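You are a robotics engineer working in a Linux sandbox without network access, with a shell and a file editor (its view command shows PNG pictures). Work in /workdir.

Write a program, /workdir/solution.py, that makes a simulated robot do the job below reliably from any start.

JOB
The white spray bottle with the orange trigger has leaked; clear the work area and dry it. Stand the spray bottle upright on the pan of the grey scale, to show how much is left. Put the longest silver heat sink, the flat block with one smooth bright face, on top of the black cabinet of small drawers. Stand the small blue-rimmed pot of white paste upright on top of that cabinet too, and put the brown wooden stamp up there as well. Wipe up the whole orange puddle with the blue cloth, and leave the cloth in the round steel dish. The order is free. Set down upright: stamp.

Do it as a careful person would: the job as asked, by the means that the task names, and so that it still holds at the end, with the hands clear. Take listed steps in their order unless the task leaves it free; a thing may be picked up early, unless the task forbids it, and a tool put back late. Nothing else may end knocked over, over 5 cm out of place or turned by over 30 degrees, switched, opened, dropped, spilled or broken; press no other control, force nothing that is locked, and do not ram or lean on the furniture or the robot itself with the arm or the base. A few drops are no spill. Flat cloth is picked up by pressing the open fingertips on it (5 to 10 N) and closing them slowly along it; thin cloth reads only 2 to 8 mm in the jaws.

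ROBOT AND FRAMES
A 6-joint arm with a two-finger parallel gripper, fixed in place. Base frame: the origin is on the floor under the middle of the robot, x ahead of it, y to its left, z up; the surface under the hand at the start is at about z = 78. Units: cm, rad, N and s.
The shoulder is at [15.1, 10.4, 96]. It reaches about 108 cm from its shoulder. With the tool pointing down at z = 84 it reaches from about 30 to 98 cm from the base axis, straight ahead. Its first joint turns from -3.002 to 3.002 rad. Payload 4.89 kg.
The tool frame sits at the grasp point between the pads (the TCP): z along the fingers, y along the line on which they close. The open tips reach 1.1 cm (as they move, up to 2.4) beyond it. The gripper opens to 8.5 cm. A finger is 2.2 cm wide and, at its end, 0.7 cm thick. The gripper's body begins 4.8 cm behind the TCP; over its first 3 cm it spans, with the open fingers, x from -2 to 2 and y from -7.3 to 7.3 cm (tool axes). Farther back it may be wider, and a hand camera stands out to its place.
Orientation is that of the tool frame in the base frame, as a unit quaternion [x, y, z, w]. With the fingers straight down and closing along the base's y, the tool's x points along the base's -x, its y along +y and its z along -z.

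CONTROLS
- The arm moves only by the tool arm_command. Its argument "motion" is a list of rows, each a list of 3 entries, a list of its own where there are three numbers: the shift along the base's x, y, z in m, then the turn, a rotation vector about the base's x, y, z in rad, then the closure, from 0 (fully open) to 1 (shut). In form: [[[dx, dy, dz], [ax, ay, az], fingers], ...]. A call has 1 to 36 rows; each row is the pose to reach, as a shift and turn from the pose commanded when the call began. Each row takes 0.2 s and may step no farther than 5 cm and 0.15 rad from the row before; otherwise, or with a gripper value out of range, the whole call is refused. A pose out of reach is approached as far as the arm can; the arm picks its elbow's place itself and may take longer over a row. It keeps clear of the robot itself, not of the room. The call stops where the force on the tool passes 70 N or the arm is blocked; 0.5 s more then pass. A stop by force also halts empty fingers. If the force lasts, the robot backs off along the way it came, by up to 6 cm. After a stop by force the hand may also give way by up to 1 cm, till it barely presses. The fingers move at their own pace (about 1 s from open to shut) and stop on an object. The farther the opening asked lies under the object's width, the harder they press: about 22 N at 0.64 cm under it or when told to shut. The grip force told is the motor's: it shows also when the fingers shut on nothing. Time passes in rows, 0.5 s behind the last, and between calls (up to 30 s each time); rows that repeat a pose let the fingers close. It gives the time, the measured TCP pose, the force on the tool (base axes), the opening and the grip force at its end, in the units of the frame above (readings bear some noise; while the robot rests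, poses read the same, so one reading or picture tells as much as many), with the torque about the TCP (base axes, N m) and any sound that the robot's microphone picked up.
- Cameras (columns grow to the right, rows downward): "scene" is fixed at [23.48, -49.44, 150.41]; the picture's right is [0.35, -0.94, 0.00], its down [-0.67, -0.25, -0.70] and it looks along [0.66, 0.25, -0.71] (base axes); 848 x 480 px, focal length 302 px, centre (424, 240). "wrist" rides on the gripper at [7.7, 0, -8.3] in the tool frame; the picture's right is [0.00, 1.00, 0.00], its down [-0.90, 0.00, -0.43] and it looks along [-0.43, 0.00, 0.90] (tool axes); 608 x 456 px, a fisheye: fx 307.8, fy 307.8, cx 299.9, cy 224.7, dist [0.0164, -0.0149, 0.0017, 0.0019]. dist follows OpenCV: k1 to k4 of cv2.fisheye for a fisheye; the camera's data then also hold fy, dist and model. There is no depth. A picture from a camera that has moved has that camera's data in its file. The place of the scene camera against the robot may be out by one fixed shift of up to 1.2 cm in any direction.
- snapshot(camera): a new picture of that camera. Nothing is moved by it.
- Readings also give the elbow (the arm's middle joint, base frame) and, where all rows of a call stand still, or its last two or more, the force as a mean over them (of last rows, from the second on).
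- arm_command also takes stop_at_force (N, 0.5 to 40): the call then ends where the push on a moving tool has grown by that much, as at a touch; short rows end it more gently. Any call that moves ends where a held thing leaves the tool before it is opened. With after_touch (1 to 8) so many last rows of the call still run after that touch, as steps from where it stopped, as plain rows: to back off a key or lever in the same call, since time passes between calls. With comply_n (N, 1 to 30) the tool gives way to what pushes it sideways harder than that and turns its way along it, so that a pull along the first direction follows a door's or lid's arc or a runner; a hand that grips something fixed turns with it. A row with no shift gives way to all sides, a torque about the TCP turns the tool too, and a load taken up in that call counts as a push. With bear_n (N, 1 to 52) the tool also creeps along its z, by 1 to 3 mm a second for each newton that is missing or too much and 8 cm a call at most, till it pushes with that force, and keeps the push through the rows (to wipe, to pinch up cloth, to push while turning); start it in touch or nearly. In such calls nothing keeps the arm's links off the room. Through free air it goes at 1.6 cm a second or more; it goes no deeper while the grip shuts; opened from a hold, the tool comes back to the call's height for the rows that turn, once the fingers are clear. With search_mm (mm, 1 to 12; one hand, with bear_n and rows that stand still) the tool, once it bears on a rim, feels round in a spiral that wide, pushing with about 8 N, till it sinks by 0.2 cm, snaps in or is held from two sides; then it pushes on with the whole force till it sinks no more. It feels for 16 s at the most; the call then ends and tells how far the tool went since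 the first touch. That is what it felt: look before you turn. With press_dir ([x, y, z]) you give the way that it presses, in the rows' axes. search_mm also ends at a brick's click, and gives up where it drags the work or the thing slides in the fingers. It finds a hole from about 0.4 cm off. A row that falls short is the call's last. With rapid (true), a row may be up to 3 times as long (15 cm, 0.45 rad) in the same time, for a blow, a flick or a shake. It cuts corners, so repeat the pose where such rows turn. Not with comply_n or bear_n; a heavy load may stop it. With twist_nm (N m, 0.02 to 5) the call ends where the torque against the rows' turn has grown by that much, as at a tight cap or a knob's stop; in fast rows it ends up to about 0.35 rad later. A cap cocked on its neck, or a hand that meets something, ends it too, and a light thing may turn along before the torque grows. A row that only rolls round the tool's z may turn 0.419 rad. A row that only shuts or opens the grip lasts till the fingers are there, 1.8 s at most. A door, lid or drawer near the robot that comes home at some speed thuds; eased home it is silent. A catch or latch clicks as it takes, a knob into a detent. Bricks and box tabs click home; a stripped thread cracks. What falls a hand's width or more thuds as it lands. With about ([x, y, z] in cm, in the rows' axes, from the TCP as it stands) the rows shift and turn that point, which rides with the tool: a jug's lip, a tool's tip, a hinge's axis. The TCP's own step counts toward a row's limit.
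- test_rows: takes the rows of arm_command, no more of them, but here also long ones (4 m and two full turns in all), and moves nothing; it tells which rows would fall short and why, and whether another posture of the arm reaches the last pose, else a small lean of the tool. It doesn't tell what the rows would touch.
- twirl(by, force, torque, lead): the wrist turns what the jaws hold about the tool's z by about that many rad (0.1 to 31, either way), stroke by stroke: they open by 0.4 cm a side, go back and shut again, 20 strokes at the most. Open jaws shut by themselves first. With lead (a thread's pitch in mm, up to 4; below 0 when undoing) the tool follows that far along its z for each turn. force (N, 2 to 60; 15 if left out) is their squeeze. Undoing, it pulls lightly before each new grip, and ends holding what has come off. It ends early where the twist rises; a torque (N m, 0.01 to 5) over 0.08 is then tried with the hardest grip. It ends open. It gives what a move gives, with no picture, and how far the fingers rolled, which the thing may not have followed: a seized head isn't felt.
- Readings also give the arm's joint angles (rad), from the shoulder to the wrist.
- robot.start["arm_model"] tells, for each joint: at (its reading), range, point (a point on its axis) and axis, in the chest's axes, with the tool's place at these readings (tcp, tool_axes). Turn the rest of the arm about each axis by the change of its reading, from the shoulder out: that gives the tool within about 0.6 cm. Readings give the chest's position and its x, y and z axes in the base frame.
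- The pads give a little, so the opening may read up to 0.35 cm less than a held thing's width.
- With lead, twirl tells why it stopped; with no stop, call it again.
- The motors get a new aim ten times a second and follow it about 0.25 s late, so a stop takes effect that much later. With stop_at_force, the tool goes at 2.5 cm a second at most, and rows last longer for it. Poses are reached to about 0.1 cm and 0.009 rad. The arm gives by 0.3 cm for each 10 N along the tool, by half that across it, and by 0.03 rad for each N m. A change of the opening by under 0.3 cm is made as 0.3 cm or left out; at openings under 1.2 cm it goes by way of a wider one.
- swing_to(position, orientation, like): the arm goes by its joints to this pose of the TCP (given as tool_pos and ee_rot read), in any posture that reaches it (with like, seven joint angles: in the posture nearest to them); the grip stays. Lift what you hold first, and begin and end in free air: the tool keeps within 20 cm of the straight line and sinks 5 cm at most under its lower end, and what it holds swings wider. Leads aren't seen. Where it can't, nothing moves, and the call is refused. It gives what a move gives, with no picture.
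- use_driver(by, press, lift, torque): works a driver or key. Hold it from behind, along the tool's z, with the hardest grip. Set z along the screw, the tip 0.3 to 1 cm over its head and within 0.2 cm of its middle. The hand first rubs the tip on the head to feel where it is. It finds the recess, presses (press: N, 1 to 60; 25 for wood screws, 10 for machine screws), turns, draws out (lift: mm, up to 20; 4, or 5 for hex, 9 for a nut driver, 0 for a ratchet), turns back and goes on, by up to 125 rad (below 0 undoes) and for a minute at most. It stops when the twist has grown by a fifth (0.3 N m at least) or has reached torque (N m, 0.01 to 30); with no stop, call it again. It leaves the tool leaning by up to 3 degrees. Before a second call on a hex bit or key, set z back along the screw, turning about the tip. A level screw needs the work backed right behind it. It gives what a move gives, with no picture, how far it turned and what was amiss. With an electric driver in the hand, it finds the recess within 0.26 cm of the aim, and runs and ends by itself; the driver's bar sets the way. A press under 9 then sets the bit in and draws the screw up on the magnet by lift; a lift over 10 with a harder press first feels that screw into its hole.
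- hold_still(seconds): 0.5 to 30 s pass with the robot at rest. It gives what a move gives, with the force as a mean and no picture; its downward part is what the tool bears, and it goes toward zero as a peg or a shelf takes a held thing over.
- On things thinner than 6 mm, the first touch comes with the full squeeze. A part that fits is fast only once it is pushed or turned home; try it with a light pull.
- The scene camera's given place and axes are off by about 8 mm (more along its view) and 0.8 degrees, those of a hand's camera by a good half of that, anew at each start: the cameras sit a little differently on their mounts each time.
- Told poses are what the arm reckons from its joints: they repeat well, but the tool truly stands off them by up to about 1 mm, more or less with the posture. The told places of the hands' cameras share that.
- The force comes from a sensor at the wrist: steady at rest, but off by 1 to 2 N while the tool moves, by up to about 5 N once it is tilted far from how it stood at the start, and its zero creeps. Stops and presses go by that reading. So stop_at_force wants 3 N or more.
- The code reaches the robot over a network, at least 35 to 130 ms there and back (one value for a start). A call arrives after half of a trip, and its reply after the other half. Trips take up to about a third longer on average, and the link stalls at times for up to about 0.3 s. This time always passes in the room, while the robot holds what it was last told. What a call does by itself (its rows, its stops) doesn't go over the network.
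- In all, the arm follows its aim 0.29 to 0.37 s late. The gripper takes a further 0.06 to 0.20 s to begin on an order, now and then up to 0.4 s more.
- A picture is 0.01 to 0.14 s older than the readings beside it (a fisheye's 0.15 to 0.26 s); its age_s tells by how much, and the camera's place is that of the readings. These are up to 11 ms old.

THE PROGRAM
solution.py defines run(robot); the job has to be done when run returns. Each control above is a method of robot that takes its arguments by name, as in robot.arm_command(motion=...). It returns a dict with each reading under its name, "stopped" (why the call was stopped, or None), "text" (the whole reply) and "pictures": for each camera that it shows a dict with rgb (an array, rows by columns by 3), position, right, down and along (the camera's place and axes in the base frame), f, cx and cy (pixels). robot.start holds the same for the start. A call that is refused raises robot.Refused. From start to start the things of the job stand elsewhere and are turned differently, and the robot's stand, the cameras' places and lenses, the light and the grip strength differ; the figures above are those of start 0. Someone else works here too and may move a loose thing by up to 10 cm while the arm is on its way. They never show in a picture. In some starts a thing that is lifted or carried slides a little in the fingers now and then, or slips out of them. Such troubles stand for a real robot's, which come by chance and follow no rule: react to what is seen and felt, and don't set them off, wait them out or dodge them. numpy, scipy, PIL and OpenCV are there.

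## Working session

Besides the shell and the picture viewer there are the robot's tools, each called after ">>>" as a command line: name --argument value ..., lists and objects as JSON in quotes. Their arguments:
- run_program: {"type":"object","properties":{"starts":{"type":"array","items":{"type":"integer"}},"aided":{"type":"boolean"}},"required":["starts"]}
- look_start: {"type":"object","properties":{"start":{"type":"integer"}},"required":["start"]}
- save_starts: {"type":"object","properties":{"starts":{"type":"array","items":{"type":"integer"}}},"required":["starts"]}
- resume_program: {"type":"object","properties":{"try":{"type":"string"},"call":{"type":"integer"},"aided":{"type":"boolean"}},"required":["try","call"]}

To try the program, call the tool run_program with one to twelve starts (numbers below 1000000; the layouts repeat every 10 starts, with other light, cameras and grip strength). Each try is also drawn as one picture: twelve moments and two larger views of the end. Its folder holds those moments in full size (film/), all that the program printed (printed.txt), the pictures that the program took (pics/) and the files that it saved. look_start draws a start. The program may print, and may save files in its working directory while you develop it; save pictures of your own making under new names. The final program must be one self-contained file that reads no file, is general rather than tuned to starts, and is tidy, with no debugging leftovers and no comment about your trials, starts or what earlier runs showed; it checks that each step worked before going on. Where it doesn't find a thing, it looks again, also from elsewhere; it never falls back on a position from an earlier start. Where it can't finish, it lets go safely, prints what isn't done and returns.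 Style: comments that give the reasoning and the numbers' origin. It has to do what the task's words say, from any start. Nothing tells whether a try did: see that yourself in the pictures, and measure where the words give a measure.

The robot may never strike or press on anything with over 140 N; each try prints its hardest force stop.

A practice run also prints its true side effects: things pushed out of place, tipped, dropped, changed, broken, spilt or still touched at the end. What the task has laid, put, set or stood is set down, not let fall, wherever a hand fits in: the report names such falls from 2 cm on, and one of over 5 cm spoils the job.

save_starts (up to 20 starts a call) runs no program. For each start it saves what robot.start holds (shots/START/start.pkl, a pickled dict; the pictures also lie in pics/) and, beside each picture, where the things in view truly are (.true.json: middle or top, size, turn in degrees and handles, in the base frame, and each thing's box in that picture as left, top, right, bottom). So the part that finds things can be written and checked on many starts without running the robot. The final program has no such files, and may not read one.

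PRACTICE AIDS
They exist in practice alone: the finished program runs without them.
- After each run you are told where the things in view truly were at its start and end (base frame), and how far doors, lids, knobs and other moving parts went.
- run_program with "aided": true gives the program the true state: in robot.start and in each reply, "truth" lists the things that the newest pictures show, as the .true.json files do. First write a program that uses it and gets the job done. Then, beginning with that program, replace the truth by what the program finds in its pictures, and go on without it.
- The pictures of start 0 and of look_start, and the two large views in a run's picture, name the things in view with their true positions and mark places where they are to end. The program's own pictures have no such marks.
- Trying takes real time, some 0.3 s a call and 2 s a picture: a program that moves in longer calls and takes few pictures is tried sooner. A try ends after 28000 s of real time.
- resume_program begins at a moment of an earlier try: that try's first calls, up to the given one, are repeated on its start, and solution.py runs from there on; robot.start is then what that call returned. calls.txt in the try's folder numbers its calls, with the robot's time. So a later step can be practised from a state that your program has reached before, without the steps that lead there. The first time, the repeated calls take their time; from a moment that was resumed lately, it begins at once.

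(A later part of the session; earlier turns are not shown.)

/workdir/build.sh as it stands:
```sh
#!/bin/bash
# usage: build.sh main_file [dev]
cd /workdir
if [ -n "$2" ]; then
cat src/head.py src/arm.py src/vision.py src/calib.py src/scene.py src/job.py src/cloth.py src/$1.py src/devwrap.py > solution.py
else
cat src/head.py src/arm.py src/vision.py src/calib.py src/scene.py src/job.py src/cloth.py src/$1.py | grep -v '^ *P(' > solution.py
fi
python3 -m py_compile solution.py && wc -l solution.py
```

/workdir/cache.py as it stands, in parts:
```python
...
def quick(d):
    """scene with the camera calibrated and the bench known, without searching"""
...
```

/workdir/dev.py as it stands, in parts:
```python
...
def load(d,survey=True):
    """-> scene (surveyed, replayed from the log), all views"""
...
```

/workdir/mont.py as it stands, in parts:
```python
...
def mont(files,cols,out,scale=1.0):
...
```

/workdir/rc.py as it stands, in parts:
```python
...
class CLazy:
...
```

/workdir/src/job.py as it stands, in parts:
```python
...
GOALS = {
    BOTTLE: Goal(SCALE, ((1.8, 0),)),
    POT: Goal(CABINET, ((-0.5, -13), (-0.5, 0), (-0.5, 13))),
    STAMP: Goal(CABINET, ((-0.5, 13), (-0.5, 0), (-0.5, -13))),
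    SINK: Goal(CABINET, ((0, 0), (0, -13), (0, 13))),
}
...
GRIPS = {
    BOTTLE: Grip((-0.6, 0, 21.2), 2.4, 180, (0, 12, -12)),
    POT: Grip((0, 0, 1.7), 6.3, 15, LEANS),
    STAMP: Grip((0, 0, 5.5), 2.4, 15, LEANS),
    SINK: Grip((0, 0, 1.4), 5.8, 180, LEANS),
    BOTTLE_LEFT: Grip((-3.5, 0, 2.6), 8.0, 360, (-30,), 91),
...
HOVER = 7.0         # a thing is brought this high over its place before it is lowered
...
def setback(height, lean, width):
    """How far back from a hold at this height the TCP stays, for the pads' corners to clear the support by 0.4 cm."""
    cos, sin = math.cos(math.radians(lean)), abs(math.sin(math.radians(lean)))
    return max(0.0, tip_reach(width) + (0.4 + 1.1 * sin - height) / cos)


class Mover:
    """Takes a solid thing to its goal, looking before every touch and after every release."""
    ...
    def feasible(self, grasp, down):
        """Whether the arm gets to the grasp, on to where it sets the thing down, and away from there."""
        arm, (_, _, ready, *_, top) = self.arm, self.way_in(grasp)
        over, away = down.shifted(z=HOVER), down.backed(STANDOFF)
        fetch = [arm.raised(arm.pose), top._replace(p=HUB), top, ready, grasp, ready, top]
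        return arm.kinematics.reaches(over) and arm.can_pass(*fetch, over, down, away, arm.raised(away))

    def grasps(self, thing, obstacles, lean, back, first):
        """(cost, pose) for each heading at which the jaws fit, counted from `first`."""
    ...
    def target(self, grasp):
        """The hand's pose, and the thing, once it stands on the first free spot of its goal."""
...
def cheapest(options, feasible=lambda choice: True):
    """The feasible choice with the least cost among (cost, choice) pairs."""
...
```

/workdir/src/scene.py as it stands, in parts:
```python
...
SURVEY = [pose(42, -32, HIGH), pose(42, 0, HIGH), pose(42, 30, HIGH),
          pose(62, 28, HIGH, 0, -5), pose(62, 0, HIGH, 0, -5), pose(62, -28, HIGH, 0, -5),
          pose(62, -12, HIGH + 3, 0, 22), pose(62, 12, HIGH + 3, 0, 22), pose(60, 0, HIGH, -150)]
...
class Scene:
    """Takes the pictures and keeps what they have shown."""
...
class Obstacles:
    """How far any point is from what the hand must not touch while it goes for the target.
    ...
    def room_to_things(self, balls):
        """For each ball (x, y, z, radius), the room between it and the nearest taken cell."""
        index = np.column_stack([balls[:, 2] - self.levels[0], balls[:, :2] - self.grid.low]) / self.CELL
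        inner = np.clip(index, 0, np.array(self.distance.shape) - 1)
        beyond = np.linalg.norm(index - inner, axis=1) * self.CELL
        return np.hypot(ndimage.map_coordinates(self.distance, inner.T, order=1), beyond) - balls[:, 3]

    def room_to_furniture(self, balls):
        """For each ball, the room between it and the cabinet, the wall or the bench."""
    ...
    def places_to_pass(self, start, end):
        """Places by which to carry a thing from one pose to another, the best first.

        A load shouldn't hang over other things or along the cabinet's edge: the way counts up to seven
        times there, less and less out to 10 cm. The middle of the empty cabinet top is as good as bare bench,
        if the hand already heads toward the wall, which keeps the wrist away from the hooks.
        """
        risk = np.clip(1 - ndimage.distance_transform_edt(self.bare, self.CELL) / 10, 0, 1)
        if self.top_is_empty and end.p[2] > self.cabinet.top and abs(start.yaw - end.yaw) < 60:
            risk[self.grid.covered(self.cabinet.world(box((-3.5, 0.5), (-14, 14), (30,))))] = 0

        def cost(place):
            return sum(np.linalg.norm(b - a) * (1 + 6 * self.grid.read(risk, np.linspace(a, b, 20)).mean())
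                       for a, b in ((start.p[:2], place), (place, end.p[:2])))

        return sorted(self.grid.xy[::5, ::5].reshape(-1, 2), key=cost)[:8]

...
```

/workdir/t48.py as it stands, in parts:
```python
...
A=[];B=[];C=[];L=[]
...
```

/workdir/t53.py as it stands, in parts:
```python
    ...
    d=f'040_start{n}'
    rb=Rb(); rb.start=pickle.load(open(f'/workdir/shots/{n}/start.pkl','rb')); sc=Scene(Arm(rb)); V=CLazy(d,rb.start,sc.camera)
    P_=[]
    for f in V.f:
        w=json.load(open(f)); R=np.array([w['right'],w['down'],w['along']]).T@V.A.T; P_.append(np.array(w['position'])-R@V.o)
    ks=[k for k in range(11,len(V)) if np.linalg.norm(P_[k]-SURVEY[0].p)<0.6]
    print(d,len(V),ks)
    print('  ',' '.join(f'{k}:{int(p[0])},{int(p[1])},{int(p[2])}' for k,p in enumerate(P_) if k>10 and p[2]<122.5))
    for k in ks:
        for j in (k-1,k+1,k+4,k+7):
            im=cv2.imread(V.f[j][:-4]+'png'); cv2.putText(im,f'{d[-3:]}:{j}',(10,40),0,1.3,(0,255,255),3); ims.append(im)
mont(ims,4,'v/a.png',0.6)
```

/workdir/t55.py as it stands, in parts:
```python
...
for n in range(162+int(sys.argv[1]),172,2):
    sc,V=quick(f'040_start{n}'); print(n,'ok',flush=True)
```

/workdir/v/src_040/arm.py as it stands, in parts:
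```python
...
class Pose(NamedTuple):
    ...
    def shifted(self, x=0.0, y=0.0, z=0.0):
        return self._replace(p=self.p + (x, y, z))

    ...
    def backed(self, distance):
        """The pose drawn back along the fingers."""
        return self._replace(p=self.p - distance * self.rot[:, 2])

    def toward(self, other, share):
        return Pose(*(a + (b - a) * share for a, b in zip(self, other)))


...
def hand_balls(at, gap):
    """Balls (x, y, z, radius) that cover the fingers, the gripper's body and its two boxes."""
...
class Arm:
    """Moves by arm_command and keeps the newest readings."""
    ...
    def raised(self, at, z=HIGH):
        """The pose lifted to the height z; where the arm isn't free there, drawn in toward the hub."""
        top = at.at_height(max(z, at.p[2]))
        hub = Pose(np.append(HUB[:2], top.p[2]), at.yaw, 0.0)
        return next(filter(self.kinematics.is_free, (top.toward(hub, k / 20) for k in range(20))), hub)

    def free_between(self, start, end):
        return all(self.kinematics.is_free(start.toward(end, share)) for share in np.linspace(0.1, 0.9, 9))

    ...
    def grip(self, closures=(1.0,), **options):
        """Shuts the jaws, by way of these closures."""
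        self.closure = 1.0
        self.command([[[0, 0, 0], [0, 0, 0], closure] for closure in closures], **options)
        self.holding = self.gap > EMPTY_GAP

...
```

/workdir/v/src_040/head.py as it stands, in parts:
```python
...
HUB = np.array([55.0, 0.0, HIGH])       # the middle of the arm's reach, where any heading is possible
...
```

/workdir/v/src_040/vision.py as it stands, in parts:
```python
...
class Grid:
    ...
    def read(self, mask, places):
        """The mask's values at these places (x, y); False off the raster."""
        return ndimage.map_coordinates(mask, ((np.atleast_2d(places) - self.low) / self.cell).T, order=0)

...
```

```bash
cd /workdir && cat > t56.py <<'E'
from cache import *
def old(ob,start,end):
    crowded = ndimage.distance_transform_edt(ob.bare, ob.CELL) < 5
    def cost(place):
        return sum(np.linalg.norm(b - a) * (1 + 4 * ob.grid.read(crowded, np.linspace(a, b, 20)).mean()) for a, b in ((start[:2], place), (place, end[:2])))
    return sorted(ob.grid.xy[::5, ::5].reshape(-1, 2), key=cost)[:8]
def route(arm,here,target,z,by):
    start, end = arm.raised(here, z), arm.raised(target, z); middle = start.toward(end, 0.5)
    for place in [*by, middle.p[:2], HUB[:2]]:
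        via = middle._replace(p=np.append(place, middle.p[2]))
        if arm.free_between(start, via) and arm.free_between(via, end): break
    return start,via,end
ims=[]
for n in range(162,172):
    sc,V=quick(f'040_start{n}'); arm=sc.arm; arm.can_pass=lambda *a:True
    ob=Obstacles(sc); S=3
    im=np.repeat(np.where(ob.bare,70,np.where(ob.grid.inside,170,0)).astype(np.uint8)[...,None],3,2); im=cv2.resize(im,None,fx=S,fy=S,interpolation=cv2.INTER_NEAREST)
    px=lambda p:tuple(int(v) for v in ((p[:2]-ob.grid.low)/ob.CELL*S)[::-1]); out=[]
    for shape in GOALS:
        m=Mover(sc,shape); thing=sc.things[shape.name]; ob=Obstacles(sc,thing); grip=GRIPS[shape]
        options = [(cost + abs(lean - grip.leans[0]) / 10, grasp) for lean in grip.leans for cost, grasp in m.grasps(thing, ob, lean, setback(grip.hold[2], lean, grip.width), thing.yaw)]
        grasp = cheapest(options, lambda grasp: m.feasible(grasp, m.target(grasp)[0]))
        down,placed=m.target(grasp); over=down.shifted(z=HOVER); carry=max(over.p[2],grasp.p[2]+10); here=grasp.backed(5)
        for by,col,w in ((old(ob,here.p,over.p),(0,0,255),4),(ob.places_to_pass(here,over),(0,255,0),2)):
            r=route(arm,here,over,carry,by)
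            for a,b in zip(r,r[1:]): cv2.line(im,px(a.p),px(b.p),col,w)
            path=[a.toward(b,s) for a,b in zip(r,r[1:]) for s in np.linspace(0,1,9)]
            balls=np.vstack([hand_balls(p,grip.width) for p in path]+[l for l in map(arm.kinematics.links,path) if l is not None])
            out.append(f'{ob.room_to_furniture(balls).min():.1f}/{ob.room_to_things(balls).min():.1f}')
        out.append(f'({grasp.yaw:.0f})|')
        sc.things[shape.name]=placed
    print(n,*out,flush=True)
    cv2.putText(im,str(n),(400,30),0,1,(0,255,255),2); ims.append(im)
mont(ims,3,'v/a.png',0.9)
E
python3 t56.py
```

```text
162 18.3/14.1 18.3/14.1 (-45)| 2.3/7.5 2.3/7.5 (0)| -0.5/3.7 -0.5/-0.3 (3)| 4.0/6.0 4.0/5.9 (-197)|
163 18.2/14.8 18.2/14.8 (37)| 2.3/2.5 2.3/2.5 (0)| 0.6/1.8 0.6/0.6 (24)| 2.1/-1.0 2.1/-0.7 (-78)|
164 17.1/12.6 18.1/12.6 (81)| 2.3/2.4 2.3/2.4 (0)| 0.6/2.6 0.6/3.1 (20)| 2.1/5.7 2.1/5.4 (-97)|
165 18.2/12.4 18.2/12.4 (-2)| 2.3/6.7 2.3/6.7 (45)| -0.5/2.6 -0.5/2.6 (42)| 4.0/5.9 4.0/5.7 (-94)|
166 17.0/17.2 17.0/18.4 (73)| 2.3/5.4 2.3/6.3 (0)| 0.6/4.7 0.6/4.3 (30)| 2.8/5.7 2.8/5.9 (-86)|Traceback (most recent call last):
  File "/workdir/t56.py", line 22, in <module>
    grasp = cheapest(options, lambda grasp: m.feasible(grasp, m.target(grasp)[0]))
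  File "<string>", line 1362, in cheapest
dev.Failed: it is out of reach
```

View /workdir/v/a.png

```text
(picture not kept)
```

```bash
cd /workdir && sed -i 's/    for shape in GOALS:/    for shape,nv in zip(GOALS,(13,19,24,29)):\n        sc.views=V[:nv]/' t56.py && python3 t56.py && cp v/a.png v/c.png
```

```text
162 18.3/14.1 18.3/14.1 (-45)| 2.3/7.5 2.3/7.5 (0)| -0.5/2.6 -0.5/7.5 (3)| 2.1/6.3 2.1/5.5 (-17)|
163 18.2/14.8 18.2/14.8 (37)| 2.3/2.5 2.3/2.5 (0)| 0.6/6.2 0.6/6.5 (9)| 2.1/5.7 2.1/5.4 (-78)|
164 17.1/12.6 18.1/12.6 (81)| 2.3/2.4 2.3/2.4 (0)| 0.6/4.5 0.6/4.5 (5)| 2.1/5.9 2.1/5.1 (83)|
165 18.2/12.4 18.2/12.4 (-2)| 2.3/7.5 2.3/7.5 (45)| -0.5/7.6 -0.5/7.6 (-3)| 2.1/5.8 2.1/5.6 (86)|
166 17.0/17.2 17.0/18.4 (73)| 2.3/7.5 2.3/7.5 (0)| 0.6/2.5 0.6/7.5 (-0)| 2.1/5.7 2.1/5.4 (-86)|
167 17.4/4.1 18.2/4.1 (58)| 2.3/7.5 2.3/7.5 (-15)| -0.5/2.6 -0.5/6.5 (-0)| 2.1/5.9 2.1/5.0 (-12)|
168 17.0/18.6 17.0/18.6 (-61)| 2.3/7.5 2.3/7.5 (-15)| -0.5/1.7 -0.5/4.0 (22)| 2.1/5.9 2.1/5.4 (-7)|
169 18.4/14.5 18.4/14.5 (-20)| 2.3/2.6 2.3/2.6 (0)| 0.6/5.0 0.6/5.2 (8)| 2.1/5.5 2.1/5.3 (34)|
170 18.1/14.5 18.1/14.5 (47)| 2.3/2.8 2.3/2.8 (0)| 0.6/4.9 0.6/4.6 (6)| 2.1/6.0 2.1/5.6 (-5)|
171 18.1/14.4 18.1/14.4 (-65)| 2.3/2.3 2.2/2.3 (0)| 0.6/5.0 0.6/6.2 (6)| 2.1/5.7 2.1/5.3 (-49)|
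```

View /workdir/v/c.png

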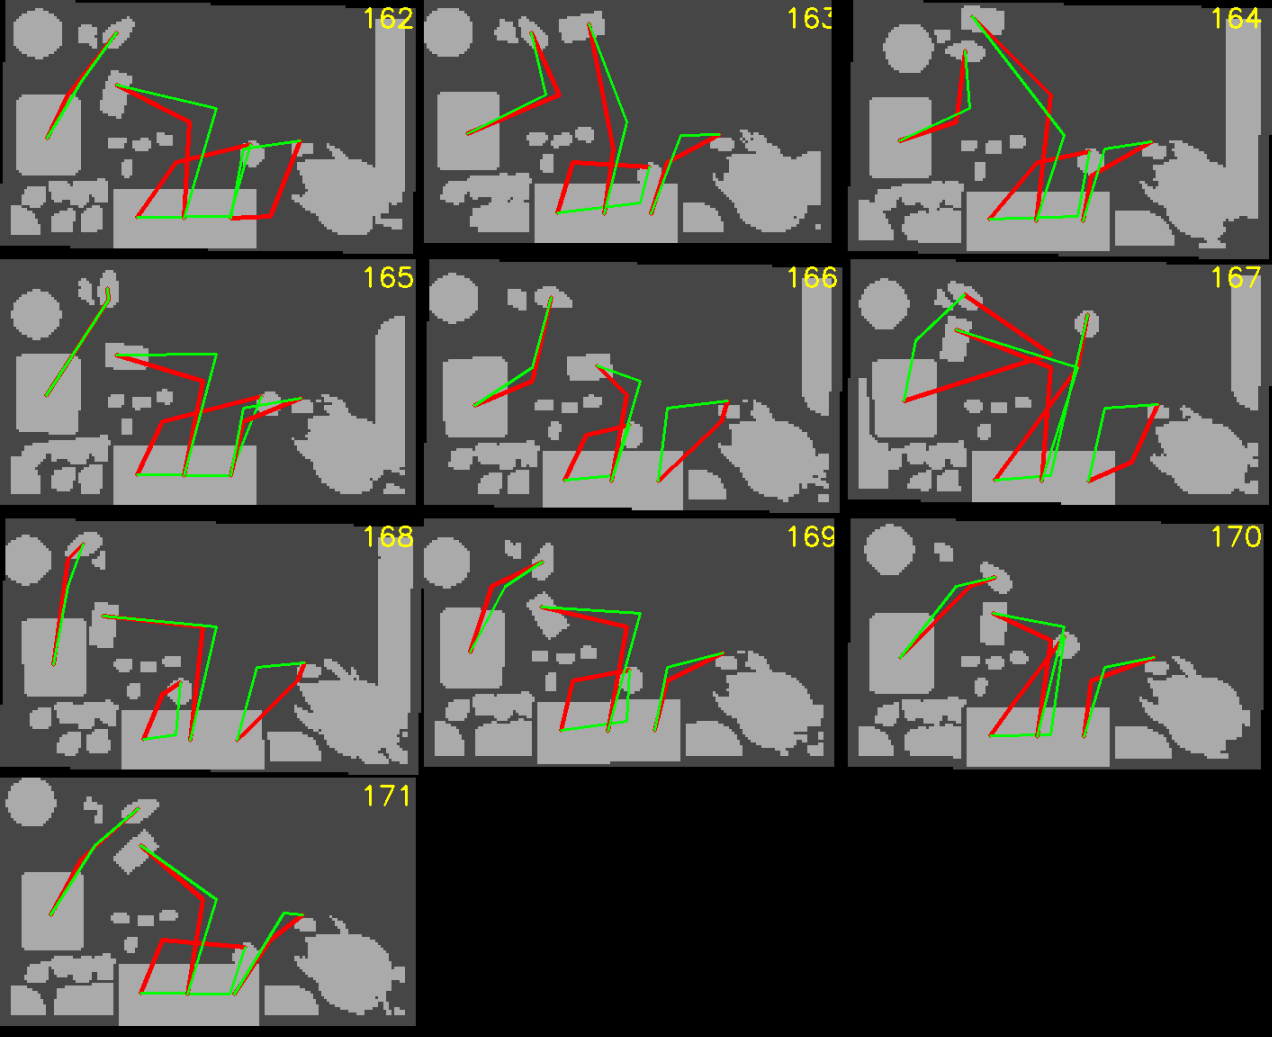

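```bash
cd /workdir && python3 - <<'E'
s=open('src/scene.py').read()
a=s.index("        A load shouldn't hang"); b=s.index('        """\n        risk')
s=s[:a]+'''        A load shouldn't hang over other things or along the cabinet's edge, so the way counts more there,
        fading out over 10 cm, about a load's length. The middle of the empty cabinet top is as good as bare
        bench, provided that the hand already heads toward the wall and so keeps its wrist off the hooks.
'''+s[b:]
open('src/scene.py','w').write(s)
E
./build.sh main && awk 'length>120' solution.py | wc -l && diff v/solution_040.py solution.py; cp -r src v/src_041; cp solution.py v/solution_041.py; df -h /workdir | tail -1
```

```text
1600 solution.py
0
982a983
>         self.top_is_empty = all(thing.p[2] < self.cabinet.top - 1 for thing in scene.things.values())
1056,1057c1057,1065
<         """Places between two points, the best first: a short way with little standing under it."""
<         crowded = ndimage.distance_transform_edt(self.bare, self.CELL) < 5
---
>         """Places by which to carry a thing from one pose to another, the best first.
> 
>         A load shouldn't hang over other things or along the cabinet's edge, so the way counts more there,
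>         fading out over 10 cm, about a load's length. The middle of the empty cabinet top is as good as bare
>         bench, provided that the hand already heads toward the wall and so keeps its wrist off the hooks.
>         """
>         risk = np.clip(1 - ndimage.distance_transform_edt(self.bare, self.CELL) / 10, 0, 1)
>         if self.top_is_empty and end.p[2] > self.cabinet.top and abs(start.yaw - end.yaw) < 60:
>             risk[self.grid.covered(self.cabinet.world(box((-3.5, 0.5), (-14, 14), (30,))))] = 0
1060,1061c1068,1069
<             return sum(np.linalg.norm(b - a) * (1 + 4 * self.grid.read(crowded, np.linspace(a, b, 20)).mean())
<                        for a, b in ((start[:2], place), (place, end[:2])))
---
>             return sum(np.linalg.norm(b - a) * (1 + 6 * self.grid.read(risk, np.linspace(a, b, 20)).mean())
>                        for a, b in ((start.p[:2], place), (place, end.p[:2])))
1222c1230
<         arm.travel(over, carry, obstacles.places_to_pass(arm.pose.p, over.p))
---
>         arm.travel(over, carry, obstacles.places_to_pass(arm.pose, over))
/dev/vda        252G  6.5G   75G   9% /
```

>>> run_program --starts '[163]'

```text
start 163: the program ran to its end; ended at 932 s after 499 calls; force stops 0; side effects: none; picture: runs/042_start163/film.png
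truly, at the start (base frame, cm): bench cleaner bottle middle [42.8, -23.4, 89.2], turned 37.0 degrees; parts scale pan top [71.8, -41.0, 79.8], turned -90.0 degrees; long heat sink middle [41.0, -9.5, 79.4], turned 102.0 degrees; small parts cabinet top top [94.0, -3.0, 108.0], turned -90.0 degrees; thermal paste pot middle [82.5, 9.4, 79.7], turned -92.0 degrees; rubber stamp middle [73.5, 29.5, 81.3], turned -90.0 degrees; microfibre cloth middle [48.1, 29.9, 78.3], its own corners [[31.6, 46.8, 78.3], [31.3, 14.5, 78.4], [63.6, 13.7, 78.3], [63.8, 45.9, 78.5]], 100% lying open; steel dish middle [42.5, -46.9, 80.5], turned -170.0 degrees
truly, at the end (base frame, cm): bench cleaner bottle middle [70.7, -41.0, 91.0], turned 0.0 degrees; parts scale pan top [71.9, -41.0, 79.8], turned -90.0 degrees; long heat sink middle [93.8, -2.7, 109.4], turned -180.0 degrees; small parts cabinet top top [94.0, -3.0, 108.0], turned -90.0 degrees; thermal paste pot middle [93.4, -15.7, 109.7], turned -92.0 degrees; rubber stamp middle [93.0, 10.3, 111.3], turned -109.0 degrees; microfibre cloth middle [42.7, -47.1, 81.8], its own corners [[39.5, -48.0, 78.8], [40.7, -48.5, 78.6], [43.4, -47.2, 78.7], [45.3, -46.6, 78.7]], 14% lying open; steel dish middle [42.5, -46.9, 80.5], turned -170.0 degrees; top second small parts cabinet drawer middle [93.5, 1.8, 102.8], slid to 0.0 (shut 0.0, open 12.5); top third small parts cabinet drawer middle [93.5, -7.9, 102.8], slid to 0.0 (shut 0.0, open 12.5); top left small parts cabinet drawer middle [93.5, 11.5, 102.8], slid to 0.0 (shut 0.0, open 12.5)
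truly, parts that move: bench cleaner bottle trigger turns from 0 (shut) to 20 (open) degrees: -0 at the start, -0 to -0 on the way, -0 at the end; desk fan vanes turns from 0 (shut) to 180 (open) degrees: 0 at the start, 0 to 0 on the way, 0 at the end; top left small parts cabinet drawer slides from 0 (shut) to 125 (open) mm: 0 at the start, 0 to 0 on the way, 0 at the end; second left small parts cabinet drawer slides from 0 (shut) to 125 (open) mm: 0 at the start, 0 to 0 on the way, 0 at the end; top second small parts cabinet drawer slides from 0 (shut) to 125 (open) mm: 0 at the start, 0 to 0 on the way, 0 at the end; top third small parts cabinet drawer slides from 0 (shut) to 125 (open) mm: 0 at the start, 0 to 0 on the way, 0 at the end; top right small parts cabinet drawer slides from 0 (shut) to 125 (open) mm: 0 at the start, 0 to 0 on the way, 0 at the end; second second small parts cabinet drawer slides from 0 (shut) to 125 (open) mm: 0 at the start, 0 to 0 on the way, 0 at the end
The job is done.
```

```bash
cd /workdir && cat > t57.py <<'E'
"""usage: t57.py RUN start... : the moments round each look_over"""
from cache import *
ims=[]
for n in sys.argv[2:]:
    d=f'{sys.argv[1]}_start{n}'
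    rb=Rb(); rb.start=pickle.load(open(f'/workdir/shots/{n}/start.pkl','rb')); sc=Scene(Arm(rb)); V=CLazy(d,rb.start,sc.camera)
    P_=[]
    for f in V.f:
        w=json.load(open(f)); R=np.array([w['right'],w['down'],w['along']]).T@V.A.T; P_.append(np.array(w['position'])-R@V.o)
    ks=[k for k in range(11,len(V)) if np.linalg.norm(P_[k]-SURVEY[0].p)<0.6]
    print(d,len(V),ks)
    print('  ',' '.join(f'{k}:{int(p[0])},{int(p[1])},{int(p[2])}' for k,p in enumerate(P_) if k>10 and p[2]<122.5))
    for k in ks:
        for j in (k-1,k,k+4,k+6):
            im=cv2.imread(V.f[j][:-4]+'png'); cv2.putText(im,f'{d[-3:]}:{j}',(10,40),0,1.3,(0,255,255),3); ims.append(im)
mont(ims,4,'v/a.png',0.55)
E
python3 t57.py 042 163
```

```text
042_start163 124 [15, 34, 63]
   14:43,-23,108 29:51,-35,88 33:53,-16,108 46:53,-17,108 47:71,-40,107 48:71,-40,109 52:78,9,88 53:89,-15,118 57:69,28,91 58:89,10,121 62:40,-5,88 77:73,7,89 83:73,7,89 89:65,5,93 95:66,-4,92 99:60,4,88 100:89,-2,119 107:58,15,109 108:58,-20,110 109:48,-28,109
```

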